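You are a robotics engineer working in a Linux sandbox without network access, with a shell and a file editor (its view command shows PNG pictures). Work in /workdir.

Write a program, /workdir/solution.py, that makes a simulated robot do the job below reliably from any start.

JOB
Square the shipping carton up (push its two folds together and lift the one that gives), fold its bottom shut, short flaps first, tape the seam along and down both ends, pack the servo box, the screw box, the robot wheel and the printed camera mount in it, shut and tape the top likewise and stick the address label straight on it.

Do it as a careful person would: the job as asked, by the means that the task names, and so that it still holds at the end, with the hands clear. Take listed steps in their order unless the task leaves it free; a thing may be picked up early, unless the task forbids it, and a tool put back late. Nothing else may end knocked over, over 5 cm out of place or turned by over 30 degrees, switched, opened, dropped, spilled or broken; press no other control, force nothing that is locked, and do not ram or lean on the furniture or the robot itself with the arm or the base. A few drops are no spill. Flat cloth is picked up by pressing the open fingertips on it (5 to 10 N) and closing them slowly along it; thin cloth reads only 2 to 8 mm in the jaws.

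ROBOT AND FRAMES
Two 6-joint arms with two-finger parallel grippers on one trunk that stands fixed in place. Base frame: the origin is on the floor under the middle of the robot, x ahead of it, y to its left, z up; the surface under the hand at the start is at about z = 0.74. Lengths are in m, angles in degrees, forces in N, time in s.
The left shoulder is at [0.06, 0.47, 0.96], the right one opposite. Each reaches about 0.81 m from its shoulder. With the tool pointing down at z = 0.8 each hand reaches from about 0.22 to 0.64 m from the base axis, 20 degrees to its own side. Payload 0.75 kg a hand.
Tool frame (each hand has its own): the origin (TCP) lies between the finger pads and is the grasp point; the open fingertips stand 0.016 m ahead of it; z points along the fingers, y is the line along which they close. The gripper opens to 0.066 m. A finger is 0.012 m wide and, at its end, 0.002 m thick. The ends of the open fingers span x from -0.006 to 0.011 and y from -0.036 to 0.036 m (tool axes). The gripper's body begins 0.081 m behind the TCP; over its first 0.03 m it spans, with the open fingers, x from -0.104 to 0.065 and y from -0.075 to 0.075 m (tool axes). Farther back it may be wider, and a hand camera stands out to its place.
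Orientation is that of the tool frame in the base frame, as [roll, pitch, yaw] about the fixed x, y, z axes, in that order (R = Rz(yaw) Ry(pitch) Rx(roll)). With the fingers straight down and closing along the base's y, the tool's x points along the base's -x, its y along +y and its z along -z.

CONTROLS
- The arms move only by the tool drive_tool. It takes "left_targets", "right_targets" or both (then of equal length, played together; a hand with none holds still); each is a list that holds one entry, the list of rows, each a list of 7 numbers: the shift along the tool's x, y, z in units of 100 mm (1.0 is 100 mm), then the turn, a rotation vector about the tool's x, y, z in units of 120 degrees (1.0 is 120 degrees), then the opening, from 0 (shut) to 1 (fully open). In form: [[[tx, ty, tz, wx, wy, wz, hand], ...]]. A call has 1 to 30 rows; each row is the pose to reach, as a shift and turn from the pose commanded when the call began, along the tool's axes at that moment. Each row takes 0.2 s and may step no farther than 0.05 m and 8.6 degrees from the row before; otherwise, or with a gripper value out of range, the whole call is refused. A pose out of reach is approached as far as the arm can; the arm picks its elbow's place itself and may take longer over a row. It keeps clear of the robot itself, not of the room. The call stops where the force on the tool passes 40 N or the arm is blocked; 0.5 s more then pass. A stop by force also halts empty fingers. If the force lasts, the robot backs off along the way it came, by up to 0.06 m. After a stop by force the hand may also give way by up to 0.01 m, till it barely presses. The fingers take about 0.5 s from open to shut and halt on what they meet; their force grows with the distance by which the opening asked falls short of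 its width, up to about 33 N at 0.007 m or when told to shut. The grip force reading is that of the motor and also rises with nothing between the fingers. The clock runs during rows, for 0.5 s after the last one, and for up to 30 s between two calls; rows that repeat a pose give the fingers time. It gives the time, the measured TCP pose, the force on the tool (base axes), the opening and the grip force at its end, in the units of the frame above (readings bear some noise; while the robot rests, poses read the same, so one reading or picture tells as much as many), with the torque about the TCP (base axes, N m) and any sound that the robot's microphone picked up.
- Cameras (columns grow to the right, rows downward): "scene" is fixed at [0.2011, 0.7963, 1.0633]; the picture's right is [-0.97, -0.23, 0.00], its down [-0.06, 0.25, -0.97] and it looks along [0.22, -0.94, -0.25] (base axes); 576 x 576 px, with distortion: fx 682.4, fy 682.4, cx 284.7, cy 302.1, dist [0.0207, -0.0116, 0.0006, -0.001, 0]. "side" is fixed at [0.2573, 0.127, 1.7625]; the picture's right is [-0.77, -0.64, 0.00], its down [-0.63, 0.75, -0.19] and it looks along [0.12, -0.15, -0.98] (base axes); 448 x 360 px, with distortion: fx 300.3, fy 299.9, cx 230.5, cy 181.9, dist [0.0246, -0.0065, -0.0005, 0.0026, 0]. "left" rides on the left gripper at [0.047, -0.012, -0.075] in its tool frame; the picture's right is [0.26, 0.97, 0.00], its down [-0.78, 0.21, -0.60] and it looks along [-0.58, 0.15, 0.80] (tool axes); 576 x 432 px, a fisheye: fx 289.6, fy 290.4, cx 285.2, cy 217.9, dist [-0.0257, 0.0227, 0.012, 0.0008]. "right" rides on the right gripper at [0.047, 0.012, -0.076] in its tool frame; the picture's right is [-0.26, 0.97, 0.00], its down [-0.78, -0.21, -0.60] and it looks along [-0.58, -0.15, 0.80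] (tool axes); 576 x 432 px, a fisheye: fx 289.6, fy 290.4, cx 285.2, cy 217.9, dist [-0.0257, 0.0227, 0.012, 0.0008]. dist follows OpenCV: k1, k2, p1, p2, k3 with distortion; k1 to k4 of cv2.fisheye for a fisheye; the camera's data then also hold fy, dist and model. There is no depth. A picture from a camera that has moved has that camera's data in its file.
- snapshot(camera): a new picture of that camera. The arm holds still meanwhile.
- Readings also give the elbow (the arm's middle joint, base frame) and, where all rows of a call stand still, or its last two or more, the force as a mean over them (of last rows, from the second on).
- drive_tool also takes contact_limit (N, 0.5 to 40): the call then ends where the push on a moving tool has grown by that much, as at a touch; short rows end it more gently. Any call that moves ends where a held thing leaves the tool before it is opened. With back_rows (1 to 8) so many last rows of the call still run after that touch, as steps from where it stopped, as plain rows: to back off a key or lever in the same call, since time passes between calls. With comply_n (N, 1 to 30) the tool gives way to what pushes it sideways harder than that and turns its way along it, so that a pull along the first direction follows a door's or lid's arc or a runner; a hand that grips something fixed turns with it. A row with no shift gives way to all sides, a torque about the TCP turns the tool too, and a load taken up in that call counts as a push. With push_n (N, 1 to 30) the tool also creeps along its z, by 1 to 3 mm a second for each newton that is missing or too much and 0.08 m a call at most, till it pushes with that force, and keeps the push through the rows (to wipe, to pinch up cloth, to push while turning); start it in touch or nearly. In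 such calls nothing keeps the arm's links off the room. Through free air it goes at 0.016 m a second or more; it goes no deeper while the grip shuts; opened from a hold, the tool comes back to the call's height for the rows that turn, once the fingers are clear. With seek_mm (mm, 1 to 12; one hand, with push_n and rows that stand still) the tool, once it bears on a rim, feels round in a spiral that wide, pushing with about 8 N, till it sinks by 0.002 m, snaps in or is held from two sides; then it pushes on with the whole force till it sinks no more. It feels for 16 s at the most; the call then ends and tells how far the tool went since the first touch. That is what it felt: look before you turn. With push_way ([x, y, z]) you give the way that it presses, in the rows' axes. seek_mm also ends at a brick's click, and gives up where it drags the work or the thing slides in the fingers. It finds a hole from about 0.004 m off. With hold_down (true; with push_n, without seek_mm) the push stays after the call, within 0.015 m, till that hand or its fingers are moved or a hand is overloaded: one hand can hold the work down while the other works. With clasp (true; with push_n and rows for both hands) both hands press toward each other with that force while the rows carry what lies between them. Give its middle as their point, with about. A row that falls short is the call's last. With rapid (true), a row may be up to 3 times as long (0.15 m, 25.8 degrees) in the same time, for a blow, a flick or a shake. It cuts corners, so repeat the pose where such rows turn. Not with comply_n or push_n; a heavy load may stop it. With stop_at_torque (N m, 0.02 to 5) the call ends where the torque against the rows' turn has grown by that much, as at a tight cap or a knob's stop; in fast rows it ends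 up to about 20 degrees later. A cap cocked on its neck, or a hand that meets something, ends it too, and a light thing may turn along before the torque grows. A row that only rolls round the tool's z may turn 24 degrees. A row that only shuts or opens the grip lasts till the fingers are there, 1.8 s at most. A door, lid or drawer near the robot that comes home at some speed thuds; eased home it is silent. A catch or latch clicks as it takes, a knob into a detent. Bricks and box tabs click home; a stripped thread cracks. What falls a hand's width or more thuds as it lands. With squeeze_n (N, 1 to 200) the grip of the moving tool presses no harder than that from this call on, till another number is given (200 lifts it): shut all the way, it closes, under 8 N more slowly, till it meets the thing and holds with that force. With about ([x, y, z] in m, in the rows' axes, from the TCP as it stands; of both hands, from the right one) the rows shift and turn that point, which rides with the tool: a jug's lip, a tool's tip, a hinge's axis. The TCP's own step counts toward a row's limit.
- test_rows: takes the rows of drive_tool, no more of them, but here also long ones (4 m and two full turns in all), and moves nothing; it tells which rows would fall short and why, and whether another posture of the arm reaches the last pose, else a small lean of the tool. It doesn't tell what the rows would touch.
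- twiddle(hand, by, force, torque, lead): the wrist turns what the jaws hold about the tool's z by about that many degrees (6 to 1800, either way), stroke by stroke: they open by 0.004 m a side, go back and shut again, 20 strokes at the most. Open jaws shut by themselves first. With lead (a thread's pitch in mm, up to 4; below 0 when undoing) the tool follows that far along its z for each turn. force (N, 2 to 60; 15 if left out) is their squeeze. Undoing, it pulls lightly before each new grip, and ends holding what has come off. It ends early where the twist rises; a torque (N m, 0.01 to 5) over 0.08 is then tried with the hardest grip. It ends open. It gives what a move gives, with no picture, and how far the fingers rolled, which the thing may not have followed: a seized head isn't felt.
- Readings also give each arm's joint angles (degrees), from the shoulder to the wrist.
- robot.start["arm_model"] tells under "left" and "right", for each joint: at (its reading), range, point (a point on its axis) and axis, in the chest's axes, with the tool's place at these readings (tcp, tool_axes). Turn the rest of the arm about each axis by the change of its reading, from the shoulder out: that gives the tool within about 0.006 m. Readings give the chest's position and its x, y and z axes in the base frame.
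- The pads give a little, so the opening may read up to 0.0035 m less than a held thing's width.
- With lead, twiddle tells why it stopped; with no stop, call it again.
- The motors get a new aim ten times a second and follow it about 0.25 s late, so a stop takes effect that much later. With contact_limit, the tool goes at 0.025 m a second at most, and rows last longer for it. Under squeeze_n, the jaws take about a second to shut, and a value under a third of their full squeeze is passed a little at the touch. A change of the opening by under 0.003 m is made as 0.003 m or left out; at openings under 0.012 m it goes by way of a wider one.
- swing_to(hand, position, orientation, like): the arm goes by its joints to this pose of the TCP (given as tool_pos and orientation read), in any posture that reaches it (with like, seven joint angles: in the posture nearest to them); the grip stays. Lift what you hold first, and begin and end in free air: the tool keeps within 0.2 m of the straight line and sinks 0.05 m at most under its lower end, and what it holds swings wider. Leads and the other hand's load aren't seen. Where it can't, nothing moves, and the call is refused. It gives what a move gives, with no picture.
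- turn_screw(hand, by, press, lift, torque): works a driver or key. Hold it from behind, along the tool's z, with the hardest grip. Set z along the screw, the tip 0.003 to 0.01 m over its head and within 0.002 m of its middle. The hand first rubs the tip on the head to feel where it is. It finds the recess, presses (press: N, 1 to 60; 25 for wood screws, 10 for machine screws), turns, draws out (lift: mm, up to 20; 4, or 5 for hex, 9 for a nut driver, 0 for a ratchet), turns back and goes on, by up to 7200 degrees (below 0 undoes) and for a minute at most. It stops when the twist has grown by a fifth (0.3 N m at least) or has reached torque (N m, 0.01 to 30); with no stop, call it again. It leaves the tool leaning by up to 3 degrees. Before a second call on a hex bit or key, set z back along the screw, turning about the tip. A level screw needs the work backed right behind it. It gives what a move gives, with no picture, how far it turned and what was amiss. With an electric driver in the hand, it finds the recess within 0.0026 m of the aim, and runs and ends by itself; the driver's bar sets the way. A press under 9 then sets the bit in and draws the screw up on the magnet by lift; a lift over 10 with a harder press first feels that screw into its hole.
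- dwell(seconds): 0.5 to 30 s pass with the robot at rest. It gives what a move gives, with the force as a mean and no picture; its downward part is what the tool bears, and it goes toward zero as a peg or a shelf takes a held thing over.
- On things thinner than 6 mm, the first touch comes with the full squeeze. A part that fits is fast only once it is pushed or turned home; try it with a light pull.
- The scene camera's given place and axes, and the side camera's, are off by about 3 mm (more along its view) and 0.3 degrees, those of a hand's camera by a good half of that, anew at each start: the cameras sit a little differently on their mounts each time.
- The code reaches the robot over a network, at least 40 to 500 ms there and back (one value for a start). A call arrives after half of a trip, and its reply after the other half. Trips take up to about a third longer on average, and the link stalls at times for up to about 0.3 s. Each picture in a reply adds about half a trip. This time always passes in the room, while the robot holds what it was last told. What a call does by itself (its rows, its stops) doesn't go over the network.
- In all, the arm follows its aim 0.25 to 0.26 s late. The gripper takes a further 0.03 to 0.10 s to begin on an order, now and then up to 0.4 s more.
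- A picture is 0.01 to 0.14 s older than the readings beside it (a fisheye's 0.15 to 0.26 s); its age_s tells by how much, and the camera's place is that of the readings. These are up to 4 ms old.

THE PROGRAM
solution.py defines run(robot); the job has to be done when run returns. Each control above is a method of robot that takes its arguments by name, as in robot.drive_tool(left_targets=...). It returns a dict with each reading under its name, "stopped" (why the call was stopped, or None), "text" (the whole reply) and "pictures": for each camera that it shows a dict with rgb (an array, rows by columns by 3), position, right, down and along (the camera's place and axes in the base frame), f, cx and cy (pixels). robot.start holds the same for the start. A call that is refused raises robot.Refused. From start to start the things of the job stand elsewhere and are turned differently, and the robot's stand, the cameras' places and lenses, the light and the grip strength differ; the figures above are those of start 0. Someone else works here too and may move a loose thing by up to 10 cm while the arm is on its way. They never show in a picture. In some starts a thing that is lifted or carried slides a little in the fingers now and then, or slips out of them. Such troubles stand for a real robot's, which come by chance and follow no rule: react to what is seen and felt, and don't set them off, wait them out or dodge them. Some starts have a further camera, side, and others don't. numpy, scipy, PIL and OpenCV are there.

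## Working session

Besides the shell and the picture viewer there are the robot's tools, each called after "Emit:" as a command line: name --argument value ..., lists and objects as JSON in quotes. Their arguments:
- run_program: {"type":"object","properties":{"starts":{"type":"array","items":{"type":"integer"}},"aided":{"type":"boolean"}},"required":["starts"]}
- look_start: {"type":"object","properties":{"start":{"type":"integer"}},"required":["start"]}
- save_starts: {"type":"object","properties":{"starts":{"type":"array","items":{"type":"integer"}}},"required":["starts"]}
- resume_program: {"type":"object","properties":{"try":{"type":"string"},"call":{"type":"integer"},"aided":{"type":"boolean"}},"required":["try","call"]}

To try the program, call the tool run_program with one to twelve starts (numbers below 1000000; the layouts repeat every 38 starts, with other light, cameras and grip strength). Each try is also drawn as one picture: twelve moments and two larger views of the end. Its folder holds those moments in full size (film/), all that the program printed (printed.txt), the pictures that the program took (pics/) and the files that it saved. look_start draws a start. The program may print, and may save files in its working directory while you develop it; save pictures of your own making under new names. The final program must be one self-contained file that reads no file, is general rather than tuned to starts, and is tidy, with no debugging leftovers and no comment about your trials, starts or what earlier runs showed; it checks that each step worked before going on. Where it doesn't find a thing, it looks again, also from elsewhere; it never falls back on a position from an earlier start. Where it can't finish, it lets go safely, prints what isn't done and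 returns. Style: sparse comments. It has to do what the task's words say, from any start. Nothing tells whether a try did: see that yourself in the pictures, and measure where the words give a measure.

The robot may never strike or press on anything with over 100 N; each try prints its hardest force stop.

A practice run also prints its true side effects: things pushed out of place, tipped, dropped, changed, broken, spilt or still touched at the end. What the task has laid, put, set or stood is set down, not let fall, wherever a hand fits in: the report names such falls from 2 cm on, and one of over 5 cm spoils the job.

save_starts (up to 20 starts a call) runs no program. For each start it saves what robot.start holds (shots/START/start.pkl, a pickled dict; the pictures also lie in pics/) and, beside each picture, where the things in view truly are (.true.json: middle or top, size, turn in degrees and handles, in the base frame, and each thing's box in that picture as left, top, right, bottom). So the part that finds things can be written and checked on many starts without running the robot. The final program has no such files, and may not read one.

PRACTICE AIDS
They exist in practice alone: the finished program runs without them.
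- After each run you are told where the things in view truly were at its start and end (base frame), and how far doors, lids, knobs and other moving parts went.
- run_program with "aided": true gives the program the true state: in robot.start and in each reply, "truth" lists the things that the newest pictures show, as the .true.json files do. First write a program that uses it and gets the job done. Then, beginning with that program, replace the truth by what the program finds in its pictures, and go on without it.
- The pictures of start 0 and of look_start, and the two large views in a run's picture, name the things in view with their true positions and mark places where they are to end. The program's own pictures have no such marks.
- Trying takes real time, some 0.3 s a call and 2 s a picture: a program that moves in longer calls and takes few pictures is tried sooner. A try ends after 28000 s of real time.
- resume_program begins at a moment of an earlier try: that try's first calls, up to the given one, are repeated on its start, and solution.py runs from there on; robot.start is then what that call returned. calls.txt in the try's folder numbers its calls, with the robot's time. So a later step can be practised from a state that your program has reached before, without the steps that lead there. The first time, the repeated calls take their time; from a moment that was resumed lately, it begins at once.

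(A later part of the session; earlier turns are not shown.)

Emit:
run_program --starts '[84,86,102,109,30,100,76,77,78,79,80,81]' --aided true

```text
start 84: the program ran to its end; ended at 1877 s after 1213 calls; force stops 0; side effects: order label is still touched; picture: runs/087_start84/film.png
truly, at the start (base frame, m): shipping carton middle [0.522, -0.251, 0.742], turned -123.0 degrees; servo box middle [0.332, -0.117, 0.754], turned -140.0 degrees; shipping carton inside top [0.484, -0.227, 0.818], turned -123.0 degrees; screw box middle [0.42, 0.072, 0.756], turned -179.0 degrees; robot wheel middle [0.438, -0.035, 0.751], turned -170.0 degrees; printed camera mount middle [0.47, 0.164, 0.757], turned -177.0 degrees; address label middle [0.593, 0.025, 0.815], turned -85.0 degrees; shipping carton back bottom flap middle [0.366, -0.329, 0.751], turned to 0.0 degrees (shut 90.0, open 0.0); shipping carton back wall middle [0.441, -0.377, 0.751], turned to 178.0 degrees (shut 90.0, open 0.0); shipping carton right bottom flap middle [0.353, -0.357, 0.744], turned to -0.0 degrees (shut 90.0, open 0.0); shipping carton front bottom flap middle [0.447, -0.203, 0.742], turned to 0.0 degrees (shut 90.0, open 0.0); shipping carton left bottom flap middle [0.467, -0.18, 0.748], turned to 0.0 degrees (shut 90.0, open 0.0); shipping carton left wall middle [0.538, -0.225, 0.748], turned to 2.0 degrees (shut 90.0, open 0.0); shipping carton back top flap middle [0.516, -0.425, 0.751], turned to 0.0 degrees (shut 90.0, open 0.0); shipping carton front top flap middle [0.597, -0.299, 0.742], turned to 0.0 degrees (shut 90.0, open 0.0); shipping carton left top flap middle [0.61, -0.271, 0.748], turned to 0.0 degrees (shut 90.0, open 0.0)
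truly, at the end (base frame, m): shipping carton middle [0.454, -0.149, 0.792], turned -96.0 degrees; servo box middle [0.339, -0.161, 0.761], turned -97.0 degrees; shipping carton inside top [0.378, -0.142, 0.748], turned -96.0 degrees; screw box middle [0.412, -0.163, 0.762], turned -98.0 degrees; robot wheel middle [0.419, -0.096, 0.758], turned -56.0 degrees; printed camera mount middle [0.346, -0.095, 0.765], turned -8.0 degrees; address label middle [0.537, 0.115, 0.981], turned 141.0 degrees; shipping carton right top flap middle [0.373, -0.208, 0.837], turned to 92.9 degrees (shut 90.0, open 0.0); shipping carton left top flap middle [0.383, -0.07, 0.838], turned to 92.1 degrees (shut 90.0, open 0.0); label feeder middle [0.619, 0.027, 0.777], turned -85.0 degrees; shipping carton right wall middle [0.368, -0.245, 0.792], turned to 92.3 degrees (shut 90.0, open 0.0); shipping carton left wall middle [0.388, -0.033, 0.792], turned to 92.3 degrees (shut 90.0, open 0.0); shipping carton back top flap middle [0.34, -0.132, 0.843], turned to 90.3 degrees (shut 90.0, open 0.0); shipping carton front top flap middle [0.416, -0.146, 0.843], turned to 90.3 degrees (shut 90.0, open 0.0); shipping carton back wall middle [0.302, -0.129, 0.792], turned to 87.7 degrees (shut 90.0, open 0.0); shipping carton left bottom flap middle [0.383, -0.07, 0.745], turned to 89.7 degrees (shut 90.0, open 0.0)
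truly, parts that move: shipping carton back bottom flap turns from 90 (shut) to 0 (open) degrees: 0 at the start, -8.7 to 90.4 on the way, 90 at the end; shipping carton back wall turns from 90 (shut) to 0 (open) degrees: 178 at the start, 45 to 178 on the way, 87.7 at the end; shipping carton right bottom flap turns from 90 (shut) to 0 (open) degrees: -0 at the start, -0.1 to 158.6 on the way, 89.7 at the end; shipping carton front bottom flap turns from 90 (shut) to 0 (open) degrees: 0 at the start, 0 to 90.4 on the way, 90 at the end; shipping carton left bottom flap turns from 90 (shut) to 0 (open) degrees: 0 at the start, 0 to 156.6 on the way, 89.7 at the end; shipping carton left wall turns from 90 (shut) to 0 (open) degrees: 2 at the start, 2 to 135 on the way, 92.3 at the end; shipping carton back top flap turns from 90 (shut) to 0 (open) degrees: 0 at the start, -52 to 90.4 on the way, 90.3 at the end; shipping carton front top flap turns from 90 (shut) to 0 (open) degrees: 0 at the start, -58 to 90.4 on the way, 90.3 at the end
FAILED Failed('the label is not on its feeder')

start 86: the program ran to its end; ended at 1848 s after 1205 calls; force stops 5, the hardest at 51 N; side effects: none; picture: runs/087_start86/film.png
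truly, at the start (base frame, m): shipping carton middle [0.415, -0.225, 0.742], turned -90.0 degrees; servo box middle [0.32, 0.165, 0.754], turned 62.0 degrees; shipping carton inside top [0.37, -0.225, 0.818], turned -90.0 degrees; screw box middle [0.422, 0.062, 0.756], turned -65.0 degrees; robot wheel middle [0.295, 0.071, 0.751], turned -43.0 degrees; printed camera mount middle [0.495, 0.114, 0.757], turned -165.0 degrees; address label middle [0.54, 0.0, 0.815], turned -90.0 degrees; shipping carton left bottom flap middle [0.33, -0.195, 0.748], turned to 0.0 degrees (shut 90.0, open 0.0); shipping carton front bottom flap middle [0.326, -0.225, 0.742], turned to 0.0 degrees (shut 90.0, open 0.0); shipping carton left wall middle [0.415, -0.195, 0.748], turned to 2.0 degrees (shut 90.0, open 0.0); shipping carton back bottom flap middle [0.326, -0.375, 0.751], turned to 0.0 degrees (shut 90.0, open 0.0); shipping carton back wall middle [0.415, -0.375, 0.751], turned to 178.0 degrees (shut 90.0, open 0.0); shipping carton left top flap middle [0.5, -0.195, 0.748], turned to 0.0 degrees (shut 90.0, open 0.0); shipping carton front top flap middle [0.504, -0.225, 0.742], turned to 0.0 degrees (shut 90.0, open 0.0); shipping carton right bottom flap middle [0.33, -0.405, 0.744], turned to -0.0 degrees (shut 90.0, open 0.0); shipping carton back top flap middle [0.504, -0.375, 0.751], turned to 0.0 degrees (shut 90.0, open 0.0)
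truly, at the end (base frame, m): shipping carton middle [0.431, -0.141, 0.792], turned -94.0 degrees; servo box middle [0.314, -0.163, 0.761], turned 87.0 degrees; screw box middle [0.388, -0.16, 0.762], turned 88.0 degrees; printed camera mount middle [0.322, -0.102, 0.765], turned -5.0 degrees; address label middle [0.322, -0.131, 0.845], turned 176.0 degrees; shipping carton right top flap middle [0.348, -0.206, 0.838], turned to 91.7 degrees (shut 90.0, open 0.0); shipping carton right wall middle [0.347, -0.244, 0.792], turned to 88.5 degrees (shut 90.0, open 0.0); shipping carton back top flap middle [0.315, -0.137, 0.843], turned to 90.3 degrees (shut 90.0, open 0.0); shipping carton front top flap middle [0.392, -0.138, 0.843], turned to 90.3 degrees (shut 90.0, open 0.0); shipping carton back wall middle [0.277, -0.135, 0.792], turned to 91.5 degrees (shut 90.0, open 0.0); shipping carton left top flap middle [0.359, -0.069, 0.839], turned to 90.6 degrees (shut 90.0, open 0.0); shipping carton back bottom flap middle [0.315, -0.137, 0.742], turned to 90.0 degrees (shut 90.0, open 0.0); shipping carton front bottom flap middle [0.392, -0.138, 0.742], turned to 90.0 degrees (shut 90.0, open 0.0); red tape gun middle [0.473, -0.59, 0.769], turned 13.0 degrees; shipping carton left wall middle [0.36, -0.031, 0.792], turned to 88.5 degrees (shut 90.0, open 0.0); shipping carton left bottom flap middle [0.359, -0.069, 0.745], turned to 89.7 degrees (shut 90.0, open 0.0)
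truly, parts that move: shipping carton left bottom flap turns from 90 (shut) to 0 (open) degrees: 0 at the start, 0 to 156.7 on the way, 89.7 at the end; shipping carton front bottom flap turns from 90 (shut) to 0 (open) degrees: 0 at the start, 0 to 90.4 on the way, 90 at the end; shipping carton left wall turns from 90 (shut) to 0 (open) degrees: 2 at the start, 2 to 135 on the way, 88.5 at the end; shipping carton back bottom flap turns from 90 (shut) to 0 (open) degrees: 0 at the start, -8.8 to 90.4 on the way, 90 at the end; shipping carton back wall turns from 90 (shut) to 0 (open) degrees: 178 at the start, 45 to 178 on the way, 91.5 at the end; shipping carton left top flap turns from 90 (shut) to 0 (open) degrees: 0 at the start, -0.2 to 154.5 on the way, 90.6 at the end; shipping carton front top flap turns from 90 (shut) to 0 (open) degrees: 0 at the start, -54.6 to 90.4 on the way, 90.3 at the end; shipping carton right bottom flap turns from 90 (shut) to 0 (open) degrees: -0 at the start, -0.5 to 159.9 on the way, 89.7 at the end

start 102: the program ran to its end; ended at 611 s after 391 calls; force stops 0; side effects: none; picture: runs/087_start102/film.png
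truly, at the start (base frame, m): servo box middle [0.53, 0.048, 0.754], turned -53.0 degrees; shipping carton inside top [0.47, -0.125, 0.818], turned -90.0 degrees; screw box middle [0.545, 0.247, 0.756], turned -133.0 degrees; robot wheel middle [0.414, 0.253, 0.751], turned 141.0 degrees; printed camera mount middle [0.452, 0.038, 0.757], turned 105.0 degrees; address label middle [0.64, 0.1, 0.815], turned -90.0 degrees; shipping carton front bottom flap middle [0.426, -0.125, 0.742], turned to 0.0 degrees (shut 90.0, open 0.0); shipping carton left bottom flap middle [0.43, -0.095, 0.748], turned to 0.0 degrees (shut 90.0, open 0.0); shipping carton back bottom flap middle [0.426, -0.275, 0.751], turned to 0.0 degrees (shut 90.0, open 0.0); shipping carton right bottom flap middle [0.43, -0.305, 0.744], turned to -0.0 degrees (shut 90.0, open 0.0); shipping carton left wall middle [0.515, -0.095, 0.748], turned to 2.0 degrees (shut 90.0, open 0.0); shipping carton back wall middle [0.515, -0.275, 0.751], turned to 178.0 degrees (shut 90.0, open 0.0); shipping carton right wall middle [0.515, -0.305, 0.744], turned to 2.0 degrees (shut 90.0, open 0.0); shipping carton left top flap middle [0.6, -0.095, 0.748], turned to 0.0 degrees (shut 90.0, open 0.0)
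truly, at the end (base frame, m): shipping carton middle [0.349, -0.145, 0.866], turned -99.0 degrees; servo box middle [0.496, 0.099, 0.754], turned 29.0 degrees; shipping carton inside top [0.425, -0.157, 0.911], turned -99.0 degrees; screw box middle [0.545, 0.247, 0.756], turned -133.0 degrees; robot wheel middle [0.414, 0.253, 0.751], turned 141.0 degrees; printed camera mount middle [0.494, 0.179, 0.757], turned -1.0 degrees; address label middle [0.64, 0.1, 0.815], turned -90.0 degrees; shipping carton front bottom flap middle [0.379, -0.149, 0.94], turned to 52.5 degrees (shut 90.0, open 0.0); shipping carton left bottom flap middle [0.433, -0.091, 0.908], turned to 98.1 degrees (shut 90.0, open 0.0); shipping carton right bottom flap middle [0.415, -0.228, 0.913], turned to 90.0 degrees (shut 90.0, open 0.0); shipping carton back bottom flap middle [0.47, -0.17, 0.94], turned to 52.5 degrees (shut 90.0, open 0.0); shipping carton left wall middle [0.441, -0.054, 0.866], turned to 87.4 degrees (shut 90.0, open 0.0); shipping carton right wall middle [0.408, -0.265, 0.866], turned to 87.4 degrees (shut 90.0, open 0.0); shipping carton back wall middle [0.499, -0.175, 0.866], turned to 92.6 degrees (shut 90.0, open 0.0); shipping carton left top flap middle [0.441, -0.054, 0.782], turned to -0.4 degrees (shut 90.0, open 0.0); shipping carton front top flap middle [0.348, -0.145, 0.778], turned to -0.5 degrees (shut 90.0, open 0.0)
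truly, parts that move: shipping carton front bottom flap turns from 90 (shut) to 0 (open) degrees: 0 at the start, 0 to 90.3 on the way, 52.5 at the end; shipping carton left bottom flap turns from 90 (shut) to 0 (open) degrees: 0 at the start, -1.2 to 162.8 on the way, 98.1 at the end; shipping carton back bottom flap turns from 90 (shut) to 0 (open) degrees: 0 at the start, -8.4 to 90.3 on the way, 52.5 at the end; shipping carton right bottom flap turns from 90 (shut) to 0 (open) degrees: -0 at the start, -0 to 154.8 on the way, 90 at the end; shipping carton left wall turns from 90 (shut) to 0 (open) degrees: 2 at the start, 2 to 135 on the way, 87.4 at the end; shipping carton back wall turns from 90 (shut) to 0 (open) degrees: 178 at the start, 45 to 178 on the way, 92.6 at the end; shipping carton right wall turns from 90 (shut) to 0 (open) degrees: 2 at the start, 2 to 135 on the way, 87.4 at the end; shipping carton left top flap turns from 90 (shut) to 0 (open) degrees: 0 at the start, -0.4 to 0 on the way, -0.4 at the end
FAILED Failed('the left hand cannot reach [ 0.43 -0.09  1.02]')

start 109: the program ran to its end; ended at 1784 s after 1128 calls; force stops 0; side effects: none; picture: runs/087_start109/film.png
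truly, at the start (base frame, m): shipping carton middle [0.407, -0.17, 0.742], turned -105.0 degrees; servo box middle [0.3, 0.008, 0.754], turned 66.0 degrees; shipping carton inside top [0.364, -0.158, 0.818], turned -105.0 degrees; screw box middle [0.273, 0.104, 0.756], turned -92.0 degrees; robot wheel middle [0.432, 0.025, 0.751], turned -73.0 degrees; printed camera mount middle [0.339, 0.2, 0.757], turned 101.0 degrees; address label middle [0.561, 0.156, 0.815], turned -129.0 degrees; shipping carton left bottom flap middle [0.332, -0.119, 0.748], turned to 0.0 degrees (shut 90.0, open 0.0); shipping carton front bottom flap middle [0.321, -0.147, 0.742], turned to 0.0 degrees (shut 90.0, open 0.0); shipping carton left wall middle [0.415, -0.141, 0.748], turned to 2.0 degrees (shut 90.0, open 0.0); label feeder middle [0.582, 0.14, 0.777], turned -129.0 degrees; shipping carton back bottom flap middle [0.282, -0.292, 0.751], turned to 0.0 degrees (shut 90.0, open 0.0); shipping carton back wall middle [0.368, -0.315, 0.751], turned to 178.0 degrees (shut 90.0, open 0.0); shipping carton right bottom flap middle [0.278, -0.322, 0.744], turned to -0.0 degrees (shut 90.0, open 0.0); shipping carton left top flap middle [0.497, -0.162, 0.748], turned to 0.0 degrees (shut 90.0, open 0.0); shipping carton front top flap middle [0.493, -0.193, 0.742], turned to 0.0 degrees (shut 90.0, open 0.0)
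truly, at the end (base frame, m): shipping carton middle [0.427, -0.142, 0.792], turned -95.0 degrees; servo box middle [0.309, -0.153, 0.76], turned -93.0 degrees; shipping carton inside top [0.35, -0.135, 0.748], turned -95.0 degrees; screw box middle [0.383, -0.152, 0.762], turned -93.0 degrees; printed camera mount middle [0.311, -0.094, 0.765], turned 175.0 degrees; address label middle [0.317, -0.137, 0.845], turned 175.0 degrees; shipping carton right top flap middle [0.342, -0.206, 0.839], turned to 90.0 degrees (shut 90.0, open 0.0); shipping carton right wall middle [0.34, -0.245, 0.792], turned to 87.7 degrees (shut 90.0, open 0.0); shipping carton back top flap middle [0.311, -0.137, 0.843], turned to 90.3 degrees (shut 90.0, open 0.0); shipping carton front top flap middle [0.389, -0.139, 0.843], turned to 90.3 degrees (shut 90.0, open 0.0); shipping carton back wall middle [0.273, -0.134, 0.792], turned to 92.3 degrees (shut 90.0, open 0.0); shipping carton left top flap middle [0.357, -0.07, 0.839], turned to 90.0 degrees (shut 90.0, open 0.0); shipping carton back bottom flap middle [0.311, -0.137, 0.742], turned to 90.0 degrees (shut 90.0, open 0.0); shipping carton front bottom flap middle [0.389, -0.139, 0.742], turned to 90.0 degrees (shut 90.0, open 0.0); red tape gun middle [0.49, -0.531, 0.769], turned 4.0 degrees; shipping carton left wall middle [0.359, -0.032, 0.792], turned to 87.7 degrees (shut 90.0, open 0.0)
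truly, parts that move: shipping carton left bottom flap turns from 90 (shut) to 0 (open) degrees: 0 at the start, 0 to 152.7 on the way, 89.7 at the end; shipping carton front bottom flap turns from 90 (shut) to 0 (open) degrees: 0 at the start, 0 to 90.3 on the way, 90 at the end; shipping carton left wall turns from 90 (shut) to 0 (open) degrees: 2 at the start, 2 to 135 on the way, 87.7 at the end; shipping carton back bottom flap turns from 90 (shut) to 0 (open) degrees: 0 at the start, -7.1 to 90.3 on the way, 90 at the end; shipping carton back wall turns from 90 (shut) to 0 (open) degrees: 178 at the start, 45 to 178 on the way, 92.3 at the end; shipping carton right bottom flap turns from 90 (shut) to 0 (open) degrees: -0 at the start, -1.4 to 153.9 on the way, 89.7 at the end; shipping carton left top flap turns from 90 (shut) to 0 (open) degrees: 0 at the start, 0 to 150.4 on the way, 90 at the end; shipping carton front top flap turns from 90 (shut) to 0 (open) degrees: 0 at the start, -56.6 to 90.3 on the way, 90.3 at the end

start 30: the program ran to its end; ended at 1958 s after 1286 calls; force stops 0; side effects: none; picture: runs/087_start30/film.png
truly, at the start (base frame, m): shipping carton middle [0.415, -0.225, 0.742], turned -90.0 degrees; servo box middle [0.298, 0.081, 0.754], turned -162.0 degrees; shipping carton inside top [0.37, -0.225, 0.818], turned -90.0 degrees; screw box middle [0.338, 0.175, 0.756], turned -160.0 degrees; robot wheel middle [0.478, 0.144, 0.751], turned -137.0 degrees; printed camera mount middle [0.402, 0.023, 0.757], turned -103.0 degrees; address label middle [0.54, 0.0, 0.815], turned -90.0 degrees; label feeder middle [0.566, 0.0, 0.777], turned -90.0 degrees; shipping carton left bottom flap middle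 [0.33, -0.195, 0.748], turned to 0.0 degrees (shut 90.0, open 0.0); shipping carton front bottom flap middle [0.326, -0.225, 0.742], turned to 0.0 degrees (shut 90.0, open 0.0); shipping carton left wall middle [0.415, -0.195, 0.748], turned to 2.0 degrees (shut 90.0, open 0.0); shipping carton back bottom flap middle [0.326, -0.375, 0.751], turned to 0.0 degrees (shut 90.0, open 0.0); shipping carton back wall middle [0.415, -0.375, 0.751], turned to 178.0 degrees (shut 90.0, open 0.0); shipping carton right bottom flap middle [0.33, -0.405, 0.744], turned to -0.0 degrees (shut 90.0, open 0.0); shipping carton right wall middle [0.415, -0.405, 0.744], turned to 2.0 degrees (shut 90.0, open 0.0); shipping carton left top flap middle [0.5, -0.195, 0.748], turned to 0.0 degrees (shut 90.0, open 0.0)
truly, at the end (base frame, m): shipping carton middle [0.42, -0.145, 0.792], turned -106.0 degrees; servo box middle [0.304, -0.134, 0.761], turned -108.0 degrees; shipping carton inside top [0.346, -0.124, 0.748], turned -106.0 degrees; screw box middle [0.376, -0.151, 0.762], turned -107.0 degrees; robot wheel middle [0.393, -0.085, 0.758], turned -79.0 degrees; address label middle [0.317, -0.114, 0.845], turned 164.0 degrees; shipping carton right top flap middle [0.328, -0.188, 0.839], turned to 90.0 degrees (shut 90.0, open 0.0); shipping carton right wall middle [0.316, -0.224, 0.792], turned to 91.8 degrees (shut 90.0, open 0.0); shipping carton front top flap middle [0.383, -0.135, 0.843], turned to 90.3 degrees (shut 90.0, open 0.0); shipping carton back top flap middle [0.31, -0.108, 0.843], turned to 90.2 degrees (shut 90.0, open 0.0); shipping carton back wall middle [0.274, -0.098, 0.792], turned to 88.2 degrees (shut 90.0, open 0.0); shipping carton left top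 flap middle [0.365, -0.055, 0.839], turned to 90.0 degrees (shut 90.0, open 0.0); shipping carton front bottom flap middle [0.383, -0.135, 0.742], turned to 90.0 degrees (shut 90.0, open 0.0); shipping carton back bottom flap middle [0.31, -0.108, 0.742], turned to 90.0 degrees (shut 90.0, open 0.0); red tape gun middle [0.466, -0.596, 0.769], turned 12.0 degrees; carton of orange filament middle [0.66, 0.474, 0.845], turned -85.0 degrees
truly, parts that move: shipping carton left bottom flap turns from 90 (shut) to 0 (open) degrees: 0 at the start, 0 to 153.9 on the way, 89.7 at the end; shipping carton front bottom flap turns from 90 (shut) to 0 (open) degrees: 0 at the start, -0.9 to 90.3 on the way, 90 at the end; shipping carton left wall turns from 90 (shut) to 0 (open) degrees: 2 at the start, 2 to 135 on the way, 91.8 at the end; shipping carton back bottom flap turns from 90 (shut) to 0 (open) degrees: 0 at the start, -7.9 to 90.3 on the way, 90 at the end; shipping carton back wall turns from 90 (shut) to 0 (open) degrees: 178 at the start, 45 to 178 on the way, 88.2 at the end; shipping carton right bottom flap turns from 90 (shut) to 0 (open) degrees: -0 at the start, -1.4 to 155.2 on the way, 89.7 at the end; shipping carton right wall turns from 90 (shut) to 0 (open) degrees: 2 at the start, 2 to 135 on the way, 91.8 at the end; shipping carton left top flap turns from 90 (shut) to 0 (open) degrees: 0 at the start, 0 to 150.4 on the way, 90 at the end

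start 100: the program ran to its end; ended at 254 s after 159 calls; force stops 0; side effects: none; picture: runs/087_start100/film.png
truly, at the start (base frame, m): shipping carton middle [0.431, -0.222, 0.742], turned -92.0 degrees; servo box middle [0.328, -0.037, 0.754], turned 38.0 degrees; shipping carton inside top [0.386, -0.22, 0.818], turned -92.0 degrees; screw box middle [0.332, 0.066, 0.756], turned -88.0 degrees; robot wheel middle [0.443, 0.118, 0.751], turned 111.0 degrees; printed camera mount middle [0.366, 0.194, 0.757], turned -122.0 degrees; address label middle [0.446, -0.032, 0.815], turned -76.0 degrees; label feeder middle [0.472, -0.026, 0.777], turned -76.0 degrees; shipping carton left wall middle [0.432, -0.192, 0.748], turned to 2.0 degrees (shut 90.0, open 0.0); shipping carton left bottom flap middle [0.347, -0.189, 0.748], turned to 0.0 degrees (shut 90.0, open 0.0); shipping carton front bottom flap middle [0.342, -0.219, 0.742], turned to 0.0 degrees (shut 90.0, open 0.0); shipping carton back wall middle [0.426, -0.371, 0.751], turned to 178.0 degrees (shut 90.0, open 0.0); shipping carton back bottom flap middle [0.337, -0.369, 0.751], turned to 0.0 degrees (shut 90.0, open 0.0); shipping carton left top flap middle [0.516, -0.194, 0.748], turned to 0.0 degrees (shut 90.0, open 0.0); shipping carton front top flap middle [0.519, -0.224, 0.742], turned to 0.0 degrees (shut 90.0, open 0.0); shipping carton right wall middle [0.425, -0.402, 0.744], turned to 2.0 degrees (shut 90.0, open 0.0)
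truly, at the end (base frame, m): shipping carton middle [0.431, -0.222, 0.742], turned -92.0 degrees; servo box middle [0.328, -0.037, 0.754], turned 38.0 degrees; shipping carton inside top [0.386, -0.22, 0.818], turned -92.0 degrees; screw box middle [0.332, 0.066, 0.756], turned -88.0 degrees; robot wheel middle [0.443, 0.118, 0.751], turned 111.0 degrees; printed camera mount middle [0.366, 0.194, 0.757], turned -122.0 degrees; address label middle [0.446, -0.032, 0.815], turned -76.0 degrees; label feeder middle [0.472, -0.026, 0.777], turned -76.0 degrees; shipping carton left bottom flap middle [0.347, -0.189, 0.748], turned to 0.0 degrees (shut 90.0, open 0.0); shipping carton back bottom flap middle [0.337, -0.369, 0.751], turned to 0.0 degrees (shut 90.0, open 0.0); shipping carton left wall middle [0.432, -0.192, 0.748], turned to 2.0 degrees (shut 90.0, open 0.0); shipping carton front bottom flap middle [0.342, -0.219, 0.742], turned to 0.0 degrees (shut 90.0, open 0.0); shipping carton right bottom flap middle [0.34, -0.399, 0.744], turned to -0.0 degrees (shut 90.0, open 0.0); shipping carton back wall middle [0.426, -0.371, 0.751], turned to 178.0 degrees (shut 90.0, open 0.0); shipping carton right wall middle [0.425, -0.402, 0.744], turned to 2.0 degrees (shut 90.0, open 0.0); shipping carton left top flap middle [0.516, -0.194, 0.748], turned to 0.0 degrees (shut 90.0, open 0.0)
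truly, parts that move: shipping carton left wall turns from 90 (shut) to 0 (open) degrees: 2 at the start, 2 to 2 on the way, 2 at the end; shipping carton left bottom flap turns from 90 (shut) to 0 (open) degrees: 0 at the start, 0 to 0 on the way, 0 at the end; shipping carton front bottom flap turns from 90 (shut) to 0 (open) degrees: 0 at the start, 0 to 0 on the way, 0 at the end; shipping carton back wall turns from 90 (shut) to 0 (open) degrees: 178 at the start, 178 to 178 on the way, 178 at the end; shipping carton back bottom flap turns from 90 (shut) to 0 (open) degrees: 0 at the start, 0 to 0 on the way, 0 at the end; shipping carton left top flap turns from 90 (shut) to 0 (open) degrees: 0 at the start, 0 to 0 on the way, 0 at the end; shipping carton front top flap turns from 90 (shut) to 0 (open) degrees: 0 at the start, 0 to 0 on the way, 0 at the end; shipping carton right wall turns from 90 (shut) to 0 (open) degrees: 2 at the start, 2 to 2 on the way, 2 at the end
FAILED Failed('there is no room to open the carton')

start 76: the program ran to its end; ended at 1765 s after 1228 calls; force stops 0; side effects: none; picture: runs/087_start76/film.png
truly, at the start (base frame, m): shipping carton middle [0.427, -0.12, 0.742], turned -117.0 degrees; servo box middle [0.292, 0.128, 0.754], turned -13.0 degrees; shipping carton inside top [0.387, -0.1, 0.818], turned -117.0 degrees; screw box middle [0.409, 0.29, 0.756], turned 156.0 degrees; robot wheel middle [0.39, 0.152, 0.751], turned 16.0 degrees; printed camera mount middle [0.401, 0.064, 0.757], turned 89.0 degrees; address label middle [0.565, 0.121, 0.815], turned -64.0 degrees; shipping carton back wall middle [0.359, -0.254, 0.751], turned to 178.0 degrees (shut 90.0, open 0.0); shipping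 carton left wall middle [0.44, -0.093, 0.748], turned to 2.0 degrees (shut 90.0, open 0.0); shipping carton back top flap middle [0.439, -0.293, 0.751], turned to 0.0 degrees (shut 90.0, open 0.0); shipping carton front top flap middle [0.506, -0.159, 0.742], turned to 0.0 degrees (shut 90.0, open 0.0); shipping carton right wall middle [0.346, -0.281, 0.744], turned to 2.0 degrees (shut 90.0, open 0.0); shipping carton left top flap middle [0.516, -0.131, 0.748], turned to 0.0 degrees (shut 90.0, open 0.0); shipping carton back bottom flap middle [0.28, -0.214, 0.751], turned to 0.0 degrees (shut 90.0, open 0.0); shipping carton front bottom flap middle [0.347, -0.08, 0.742], turned to 0.0 degrees (shut 90.0, open 0.0); shipping carton right top flap middle [0.422, -0.319, 0.744], turned to -0.0 degrees (shut 90.0, open 0.0)
truly, at the end (base frame, m): shipping carton middle [0.431, -0.143, 0.792], turned -93.0 degrees; servo box middle [0.314, -0.16, 0.761], turned 85.0 degrees; shipping carton inside top [0.355, -0.139, 0.748], turned -93.0 degrees; screw box middle [0.393, -0.159, 0.762], turned -95.0 degrees; robot wheel middle [0.39, -0.094, 0.758], turned 96.0 degrees; printed camera mount middle [0.321, -0.097, 0.765], turned 2.0 degrees; address label middle [0.323, -0.138, 0.845], turned 178.0 degrees; shipping carton right top flap middle [0.353, -0.205, 0.839], turned to 90.0 degrees (shut 90.0, open 0.0); shipping carton right wall middle [0.35, -0.243, 0.792], turned to 92.2 degrees (shut 90.0, open 0.0); shipping carton back top flap middle [0.316, -0.132, 0.843], turned to 90.3 degrees (shut 90.0, open 0.0); shipping carton front top flap middle [0.393, -0.141, 0.843], turned to 90.3 degrees (shut 90.0, open 0.0); red tape gun middle [0.463, -0.434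, 0.769], turned 14.0 degrees; shipping carton back wall middle [0.278, -0.13, 0.792], turned to 87.8 degrees (shut 90.0, open 0.0); shipping carton left top flap middle [0.357, -0.068, 0.839], turned to 90.0 degrees (shut 90.0, open 0.0); shipping carton back bottom flap middle [0.316, -0.132, 0.742], turned to 90.0 degrees (shut 90.0, open 0.0); shipping carton front bottom flap middle [0.393, -0.141, 0.742], turned to 90.0 degrees (shut 90.0, open 0.0)
truly, parts that move: shipping carton back wall turns from 90 (shut) to 0 (open) degrees: 178 at the start, 45 to 178 on the way, 87.8 at the end; shipping carton left wall turns from 90 (shut) to 0 (open) degrees: 2 at the start, 2 to 135 on the way, 92.2 at the end; shipping carton back top flap turns from 90 (shut) to 0 (open) degrees: 0 at the start, -67.3 to 90.3 on the way, 90.3 at the end; shipping carton front top flap turns from 90 (shut) to 0 (open) degrees: 0 at the start, -73.7 to 90.3 on the way, 90.3 at the end; shipping carton right wall turns from 90 (shut) to 0 (open) degrees: 2 at the start, 2 to 135 on the way, 92.2 at the end; shipping carton left top flap turns from 90 (shut) to 0 (open) degrees: 0 at the start, 0 to 150.5 on the way, 90 at the end; shipping carton back bottom flap turns from 90 (shut) to 0 (open) degrees: 0 at the start, -8.7 to 90.3 on the way, 90 at the end; shipping carton front bottom flap turns from 90 (shut) to 0 (open) degrees: 0 at the start, 0 to 90.3 on the way, 90 at the end

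start 77: the program ran to its end; ended at 2000 s after 1344 calls; force stops 0; side effects: none; picture: runs/087_start77/film.png
truly, at the start (base frame, m): shipping carton middle [0.392, -0.042, 0.742], turned -77.0 degrees; servo box middle [0.318, 0.177, 0.754], turned -115.0 degrees; shipping carton inside top [0.349, -0.052, 0.818], turned -77.0 degrees; screw box middle [0.413, 0.184, 0.756], turned -37.0 degrees; robot wheel middle [0.418, 0.288, 0.751], turned 68.0 degrees; printed camera mount middle [0.33, 0.297, 0.757], turned 37.0 degrees; address label middle [0.592, 0.254, 0.815], turned -87.0 degrees; shipping carton left bottom flap middle [0.303, -0.032, 0.748], turned to 0.0 degrees (shut 90.0, open 0.0); shipping carton front bottom flap middle [0.305, -0.062, 0.742], turned to 0.0 degrees (shut 90.0, open 0.0); shipping carton left wall middle [0.385, -0.013, 0.748], turned to 2.0 degrees (shut 90.0, open 0.0); shipping carton back bottom flap middle [0.339, -0.208, 0.751], turned to 0.0 degrees (shut 90.0, open 0.0); shipping carton back wall middle [0.425, -0.189, 0.751], turned to 178.0 degrees (shut 90.0, open 0.0); shipping carton left top flap middle [0.468, 0.006, 0.748], turned to 0.0 degrees (shut 90.0, open 0.0); shipping carton front top flap middle [0.479, -0.023, 0.742], turned to 0.0 degrees (shut 90.0, open 0.0); shipping carton back top flap middle [0.512, -0.169, 0.751], turned to 0.0 degrees (shut 90.0, open 0.0); label feeder middle [0.618, 0.255, 0.777], turned -87.0 degrees
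truly, at the end (base frame, m): shipping carton middle [0.451, -0.15, 0.792], turned -103.0 degrees; servo box middle [0.339, -0.138, 0.76], turned -105.0 degrees; screw box middle [0.408, -0.161, 0.762], turned 76.0 degrees; robot wheel middle [0.421, -0.097, 0.758], turned -171.0 degrees; printed camera mount middle [0.349, -0.088, 0.765], turned 166.0 degrees; address label middle [0.342, -0.123, 0.846], turned 167.0 degrees; shipping carton right top flap middle [0.362, -0.197, 0.837], turned to 93.0 degrees (shut 90.0, open 0.0); shipping carton right wall middle [0.352, -0.233, 0.792], turned to 92.3 degrees (shut 90.0, open 0.0); shipping carton back top flap middle [0.34, -0.118, 0.843], turned to 90.2 degrees (shut 90.0, open 0.0); shipping carton front top flap middle [0.413, -0.141, 0.843], turned to 90.3 degrees (shut 90.0, open 0.0); shipping carton back wall middle [0.302, -0.109, 0.792], turned to 87.7 degrees (shut 90.0, open 0.0); red tape gun middle [0.509, -0.377, 0.769], turned -5.0 degrees; shipping carton left top flap middle [0.391, -0.062, 0.838], turned to 91.1 degrees (shut 90.0, open 0.0); shipping carton back bottom flap middle [0.34, -0.118, 0.742], turned to 90.0 degrees (shut 90.0, open 0.0); shipping carton front bottom flap middle [0.413, -0.141, 0.742], turned to 90.0 degrees (shut 90.0, open 0.0); shipping carton left wall middle [0.401, -0.025, 0.792], turned to 92.3 degrees (shut 90.0, open 0.0)
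truly, parts that move: shipping carton left bottom flap turns from 90 (shut) to 0 (open) degrees: 0 at the start, 0 to 159.5 on the way, 89.7 at the end; shipping carton front bottom flap turns from 90 (shut) to 0 (open) degrees: 0 at the start, 0 to 90.5 on the way, 90 at the end; shipping carton left wall turns from 90 (shut) to 0 (open) degrees: 2 at the start, 2 to 135 on the way, 92.3 at the end; shipping carton back bottom flap turns from 90 (shut) to 0 (open) degrees: 0 at the start, -10 to 90.4 on the way, 90 at the end; shipping carton back wall turns from 90 (shut) to 0 (open) degrees: 178 at the start, 45 to 178 on the way, 87.7 at the end; shipping carton left top flap turns from 90 (shut) to 0 (open) degrees: 0 at the start, 0 to 155.9 on the way, 91.1 at the end; shipping carton front top flap turns from 90 (shut) to 0 (open) degrees: 0 at the start, -64.6 to 90.4 on the way, 90.3 at the end; shipping carton back top flap turns from 90 (shut) to 0 (open) degrees: 0 at the start, -68.1 to 90.4 on the way, 90.2 at the end

start 78: the program ran to its end; ended at 1980 s after 1202 calls; force stops 0; side effects: none; picture: runs/087_start78/film.png
truly, at the start (base frame, m): shipping carton middle [0.465, -0.222, 0.742], turned -112.0 degrees; servo box middle [0.324, 0.038, 0.754], turned -155.0 degrees; shipping carton inside top [0.424, -0.205, 0.818], turned -112.0 degrees; screw box middle [0.334, 0.222, 0.756], turned 131.0 degrees; robot wheel middle [0.425, 0.042, 0.751], turned 156.0 degrees; printed camera mount middle [0.423, 0.128, 0.757], turned 142.0 degrees; address label middle [0.527, 0.044, 0.815], turned -96.0 degrees; shipping carton left wall middle [0.476, -0.194, 0.748], turned to 2.0 degrees (shut 90.0, open 0.0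); shipping carton left bottom flap middle [0.398, -0.162, 0.748], turned to 0.0 degrees (shut 90.0, open 0.0); shipping carton front bottom flap middle [0.383, -0.188, 0.742], turned to 0.0 degrees (shut 90.0, open 0.0); shipping carton back wall middle [0.409, -0.361, 0.751], turned to 178.0 degrees (shut 90.0, open 0.0); shipping carton left top flap middle [0.555, -0.225, 0.748], turned to 0.0 degrees (shut 90.0, open 0.0); shipping carton back bottom flap middle [0.327, -0.327, 0.751], turned to 0.0 degrees (shut 90.0, open 0.0); shipping carton front top flap middle [0.548, -0.255, 0.742], turned to 0.0 degrees (shut 90.0, open 0.0); shipping carton right bottom flap middle [0.319, -0.357, 0.744], turned to -0.0 degrees (shut 90.0, open 0.0); shipping carton back top flap middle [0.491, -0.394, 0.751], turned to 0.0 degrees (shut 90.0, open 0.0)
truly, at the end (base frame, m): shipping carton middle [0.459, -0.149, 0.792], turned -94.0 degrees; servo box middle [0.341, -0.173, 0.761], turned -97.0 degrees; shipping carton inside top [0.383, -0.144, 0.748], turned -94.0 degrees; screw box middle [0.418, -0.158, 0.762], turned -96.0 degrees; robot wheel middle [0.419, -0.102, 0.758], turned -119.0 degrees; printed camera mount middle [0.349, -0.102, 0.765], turned 176.0 degrees; address label middle [0.353, -0.138, 0.845], turned 175.0 degrees; shipping carton right top flap middle [0.379, -0.209, 0.839], turned to 89.9 degrees (shut 90.0, open 0.0); shipping carton right wall middle [0.375, -0.247, 0.792], turned to 92.2 degrees (shut 90.0, open 0.0); shipping carton back top flap middle [0.345, -0.135, 0.843], turned to 90.2 degrees (shut 90.0, open 0.0); shipping carton front top flap middle [0.421, -0.146, 0.843], turned to 90.1 degrees (shut 90.0, open 0.0);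 shipping carton back wall middle [0.306, -0.132, 0.792], turned to 87.8 degrees (shut 90.0, open 0.0); shipping carton left top flap middle [0.386, -0.072, 0.839], turned to 89.9 degrees (shut 90.0, open 0.0); shipping carton back bottom flap middle [0.345, -0.135, 0.742], turned to 90.0 degrees (shut 90.0, open 0.0); shipping carton front bottom flap middle [0.421, -0.146, 0.742], turned to 90.0 degrees (shut 90.0, open 0.0); red tape gun middle [0.52, -0.517, 0.769], turned 22.0 degrees
truly, parts that move: shipping carton left wall turns from 90 (shut) to 0 (open) degrees: 2 at the start, 2 to 135 on the way, 92.2 at the end; shipping carton left bottom flap turns from 90 (shut) to 0 (open) degrees: 0 at the start, 0 to 161.6 on the way, 89.7 at the end; shipping carton front bottom flap turns from 90 (shut) to 0 (open) degrees: 0 at the start, -0.1 to 90.4 on the way, 90 at the end; shipping carton back wall turns from 90 (shut) to 0 (open) degrees: 178 at the start, 45 to 178 on the way, 87.8 at the end; shipping carton left top flap turns from 90 (shut) to 0 (open) degrees: 0 at the start, 0 to 157.5 on the way, 89.9 at the end; shipping carton back bottom flap turns from 90 (shut) to 0 (open) degrees: 0 at the start, -9.8 to 90.4 on the way, 90 at the end; shipping carton front top flap turns from 90 (shut) to 0 (open) degrees: 0 at the start, -79.6 to 90.3 on the way, 90.1 at the end; shipping carton right bottom flap turns from 90 (shut) to 0 (open) degrees: -0 at the start, -0 to 154.7 on the way, 89.7 at the end

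start 79: the program ran to its end; ended at 1979 s after 1242 calls; force stops 0; side effects: none; picture: runs/087_start79/film.png
truly, at the start (base frame, m): shipping carton middle [0.457, -0.099, 0.742], turned -109.0 degrees; servo box middle [0.302, 0.055, 0.754], turned -160.0 degrees; shipping carton inside top [0.415, -0.084, 0.818], turned -109.0 degrees; screw box middle [0.322, 0.291, 0.756], turned -98.0 degrees; robot wheel middle [0.372, 0.178, 0.751], turned -68.0 degrees; printed camera mount middle [0.438, 0.083, 0.757], turned 93.0 degrees; address label middle [0.497, 0.291, 0.815], turned -86.0 degrees; label feeder middle [0.522, 0.292, 0.777], turned -86.0 degrees; shipping carton back bottom flap middle [0.324, -0.211, 0.751], turned to 0.0 degrees (shut 90.0, open 0.0); shipping carton front bottom flap middle [0.373, -0.069, 0.742], turned to 0.0 degrees (shut 90.0, open 0.0); shipping carton right bottom flap middle [0.318, -0.24, 0.744], turned to -0.0 degrees (shut 90.0, open 0.0); shipping carton left bottom flap middle [0.387, -0.042, 0.748], turned to 0.0 degrees (shut 90.0, open 0.0); shipping carton back wall middle [0.408, -0.24, 0.751], turned to 178.0 degrees (shut 90.0, open 0.0); shipping carton right wall middle [0.398, -0.269, 0.744], turned to 2.0 degrees (shut 90.0, open 0.0); shipping carton left wall middle [0.467, -0.07, 0.748], turned to 2.0 degrees (shut 90.0, open 0.0); shipping carton back top flap middle [0.492, -0.269, 0.751], turned to -0.0 degrees (shut 90.0, open 0.0)
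truly, at the end (base frame, m): shipping carton middle [0.435, -0.144, 0.792], turned -97.0 degrees; servo box middle [0.317, -0.165, 0.761], turned -98.0 degrees; shipping carton inside top [0.359, -0.136, 0.748], turned -97.0 degrees; screw box middle [0.396, -0.153, 0.762], turned -98.0 degrees; robot wheel middle [0.396, -0.094, 0.758], turned 80.0 degrees; printed camera mount middle [0.327, -0.096, 0.765], turned 174.0 degrees; address label middle [0.326, -0.132, 0.846], turned 175.0 degrees; shipping carton right top flap middle [0.352, -0.202, 0.839], turned to 89.9 degrees (shut 90.0, open 0.0); shipping carton right wall middle [0.346, -0.24, 0.792], turned to 91.4 degrees (shut 90.0, open 0.0); shipping carton back top flap middle [0.32, -0.127, 0.843], turned to 90.2 degrees (shut 90.0, open 0.0); shipping carton front top flap middle [0.397, -0.14, 0.843], turned to 90.2 degrees (shut 90.0, open 0.0); shipping carton back wall middle [0.283, -0.123, 0.792], turned to 88.6 degrees (shut 90.0, open 0.0); red tape gun middle [0.492, -0.421, 0.769], turned -3.0 degrees; label feeder middle [0.523, 0.292, 0.777], turned -86.0 degrees; shipping carton left top flap middle [0.365, -0.065, 0.839], turned to 89.9 degrees (shut 90.0, open 0.0); shipping carton back bottom flap middle [0.32, -0.127, 0.742], turned to 90.0 degrees (shut 90.0, open 0.0)
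truly, parts that move: shipping carton back bottom flap turns from 90 (shut) to 0 (open) degrees: 0 at the start, -11.5 to 90.4 on the way, 90 at the end; shipping carton front bottom flap turns from 90 (shut) to 0 (open) degrees: 0 at the start, 0 to 90.4 on the way, 90 at the end; shipping carton right bottom flap turns from 90 (shut) to 0 (open) degrees: -0 at the start, -1.4 to 154.3 on the way, 89.7 at the end; shipping carton left bottom flap turns from 90 (shut) to 0 (open) degrees: 0 at the start, 0 to 153.8 on the way, 89.7 at the end; shipping carton back wall turns from 90 (shut) to 0 (open) degrees: 178 at the start, 45 to 178 on the way, 88.6 at the end; shipping carton right wall turns from 90 (shut) to 0 (open) degrees: 2 at the start, 2 to 135 on the way, 91.4 at the end; shipping carton left wall turns from 90 (shut) to 0 (open) degrees: 2 at the start, 2 to 135 on the way, 91.4 at the end; shipping carton back top flap turns from 90 (shut) to 0 (open) degrees: -0 at the start, -69.2 to 90.3 on the way, 90.2 at the end

start 80: the program ran to its end; ended at 2324 s after 1416 calls; force stops 0; side effects: none; picture: runs/087_start80/film.png
truly, at the start (base frame, m): shipping carton middle [0.43, 0.004, 0.742], turned -92.0 degrees; servo box middle [0.339, 0.165, 0.754], turned 2.0 degrees; shipping carton inside top [0.385, 0.005, 0.818], turned -92.0 degrees; screw box middle [0.375, 0.351, 0.756], turned 37.0 degrees; robot wheel middle [0.436, 0.258, 0.751], turned -33.0 degrees; printed camera mount middle [0.287, 0.364, 0.757], turned -155.0 degrees; address label middle [0.565, 0.264, 0.815], turned -121.0 degrees; shipping carton back bottom flap middle [0.337, -0.143, 0.751], turned to 0.0 degrees (shut 90.0, open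 0.0); shipping carton front bottom flap middle [0.341, 0.006, 0.742], turned to 0.0 degrees (shut 90.0, open 0.0); shipping carton left bottom flap middle [0.346, 0.036, 0.748], turned to 0.0 degrees (shut 90.0, open 0.0); shipping carton back wall middle [0.425, -0.146, 0.751], turned to 178.0 degrees (shut 90.0, open 0.0); shipping carton right bottom flap middle [0.34, -0.174, 0.744], turned to -0.0 degrees (shut 90.0, open 0.0); shipping carton left wall middle [0.431, 0.034, 0.748], turned to 2.0 degrees (shut 90.0, open 0.0); shipping carton right wall middle [0.424, -0.176, 0.744], turned to 2.0 degrees (shut 90.0, open 0.0); shipping carton back top flap middle [0.514, -0.149, 0.751], turned to 0.0 degrees (shut 90.0, open 0.0); shipping carton front top flap middle [0.519, 0.001, 0.742], turned to 0.0 degrees (shut 90.0, open 0.0)
truly, at the end (base frame, m): shipping carton middle [0.423, -0.149, 0.792], turned -99.0 degrees; servo box middle [0.308, -0.155, 0.76], turned 84.0 degrees; shipping carton inside top [0.347, -0.137, 0.748], turned -99.0 degrees; screw box middle [0.384, -0.16, 0.762], turned 84.0 degrees; robot wheel middle [0.386, -0.1, 0.758], turned 90.0 degrees; printed camera mount middle [0.316, -0.103, 0.765], turned 174.0 degrees; address label middle [0.316, -0.137, 0.845], turned 171.0 degrees; shipping carton right top flap middle [0.334, -0.208, 0.839], turned to 89.9 degrees (shut 90.0, open 0.0); shipping carton right wall middle [0.33, -0.246, 0.792], turned to 87.5 degrees (shut 90.0, open 0.0); shipping carton back top flap middle [0.308, -0.137, 0.843], turned to 90.2 degrees (shut 90.0, open 0.0); shipping carton front top flap middle [0.385, -0.143, 0.843], turned to 90.2 degrees (shut 90.0, open 0.0); red tape gun middle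 [0.463, -0.353, 0.769], turned 17.0 degrees; shipping carton right bottom flap middle [0.334, -0.208, 0.745], turned to 89.7 degrees (shut 90.0, open 0.0); shipping carton back wall middle [0.27, -0.131, 0.792], turned to 92.5 degrees (shut 90.0, open 0.0); shipping carton left top flap middle [0.358, -0.073, 0.839], turned to 89.9 degrees (shut 90.0, open 0.0); shipping carton back bottom flap middle [0.308, -0.137, 0.742], turned to 90.0 degrees (shut 90.0, open 0.0)
truly, parts that move: shipping carton back bottom flap turns from 90 (shut) to 0 (open) degrees: 0 at the start, -4.1 to 90.3 on the way, 90 at the end; shipping carton front bottom flap turns from 90 (shut) to 0 (open) degrees: 0 at the start, 0 to 90.3 on the way, 90 at the end; shipping carton left bottom flap turns from 90 (shut) to 0 (open) degrees: 0 at the start, 0 to 151.1 on the way, 89.7 at the end; shipping carton back wall turns from 90 (shut) to 0 (open) degrees: 178 at the start, 45 to 178 on the way, 92.5 at the end; shipping carton right bottom flap turns from 90 (shut) to 0 (open) degrees: -0 at the start, -0.8 to 155.5 on the way, 89.7 at the end; shipping carton left wall turns from 90 (shut) to 0 (open) degrees: 2 at the start, 2 to 135 on the way, 87.5 at the end; shipping carton right wall turns from 90 (shut) to 0 (open) degrees: 2 at the start, 2 to 135 on the way, 87.5 at the end; shipping carton back top flap turns from 90 (shut) to 0 (open) degrees: 0 at the start, -61 to 90.3 on the way, 90.2 at the end

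start 81: the program ran to its end; ended at 1688 s after 1180 calls; force stops 0; side effects: none; picture: runs/087_start81/film.png
truly, at the start (base frame, m): shipping carton middle [0.351, -0.098, 0.742], turned -63.0 degrees; servo box middle [0.302, 0.077, 0.754], turned -64.0 degrees; shipping carton inside top [0.311, -0.118, 0.818], turned -63.0 degrees; screw box middle [0.346, 0.168, 0.756], turned 28.0 degrees; robot wheel middle [0.354, 0.271, 0.751], turned -15.0 degrees; printed camera mount middle [0.504, 0.011, 0.757], turned 105.0 degrees; address label middle [0.511, 0.219, 0.815], turned -106.0 degrees; shipping carton back wall middle [0.418, -0.232, 0.751], turned to 178.0 degrees (shut 90.0, open 0.0); shipping carton left wall middle [0.338, -0.071, 0.748], turned to 2.0 degrees (shut 90.0, open 0.0); shipping carton back top flap middle [0.498, -0.192, 0.751], turned to 0.0 degrees (shut 90.0, open 0.0); shipping carton back bottom flap middle [0.339, -0.272, 0.751], turned to 0.0 degrees (shut 90.0, open 0.0); shipping carton front top flap middle [0.43, -0.058, 0.742], turned to 0.0 degrees (shut 90.0, open 0.0); shipping carton left top flap middle [0.414, -0.033, 0.748], turned to 0.0 degrees (shut 90.0, open 0.0); shipping carton front bottom flap middle [0.272, -0.138, 0.742], turned to 0.0 degrees (shut 90.0, open 0.0); shipping carton left bottom flap middle [0.262, -0.109, 0.748], turned to 0.0 degrees (shut 90.0, open 0.0); label feeder middle [0.536, 0.212, 0.777], turned -106.0 degrees
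truly, at the end (base frame, m): shipping carton middle [0.429, -0.138, 0.792], turned -92.0 degrees; servo box middle [0.316, -0.142, 0.76], turned -94.0 degrees; shipping carton inside top [0.353, -0.135, 0.748], turned -92.0 degrees; screw box middle [0.385, -0.143, 0.761], turned -92.0 degrees; robot wheel middle [0.391, -0.088, 0.758], turned -155.0 degrees; printed camera mount middle [0.317, -0.09, 0.765], turned 176.0 degrees; address label middle [0.32, -0.134, 0.845], turned 178.0 degrees; shipping carton right top flap middle [0.351, -0.202, 0.839], turned to 89.9 degrees (shut 90.0, open 0.0); shipping carton right wall middle [0.348, -0.24, 0.792], turned to 91.3 degrees (shut 90.0, open 0.0); shipping carton back top flap middle [0.314, -0.13, 0.843], turned to 90.2 degrees (shut 90.0, open 0.0); shipping carton front top flap middle [0.391, -0.137, 0.843], turned to 90.2 degrees (shut 90.0, open 0.0); shipping carton back wall middle [0.276, -0.128, 0.792], turned to 88.7 degrees (shut 90.0, open 0.0); shipping carton left top flap middle [0.354, -0.065, 0.839], turned to 89.9 degrees (shut 90.0, open 0.0); red tape gun middle [0.479, -0.502, 0.769], turned -12.0 degrees; shipping carton back bottom flap middle [0.314, -0.13, 0.742], turned to 90.0 degrees (shut 90.0, open 0.0); shipping carton front bottom flap middle [0.391, -0.137, 0.742], turned to 90.0 degrees (shut 90.0, open 0.0)
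truly, parts that move: shipping carton back wall turns from 90 (shut) to 0 (open) degrees: 178 at the start, 45 to 178 on the way, 88.7 at the end; shipping carton left wall turns from 90 (shut) to 0 (open) degrees: 2 at the start, 2 to 135 on the way, 91.3 at the end; shipping carton back top flap turns from 90 (shut) to 0 (open) degrees: 0 at the start, -48.3 to 90.3 on the way, 90.2 at the end; shipping carton back bottom flap turns from 90 (shut) to 0 (open) degrees: 0 at the start, -11.7 to 90.4 on the way, 90 at the end; shipping carton front top flap turns from 90 (shut) to 0 (open) degrees: 0 at the start, -73.1 to 90.3 on the way, 90.2 at the end; shipping carton left top flap turns from 90 (shut) to 0 (open) degrees: 0 at the start, 0 to 151.2 on the way, 89.9 at the end; shipping carton front bottom flap turns from 90 (shut) to 0 (open) degrees: 0 at the start, 0 to 90.4 on the way, 90 at the end; shipping carton left bottom flap turns from 90 (shut) to 0 (open) degrees: 0 at the start, 0 to 151.4 on the way, 89.7 at the end
```

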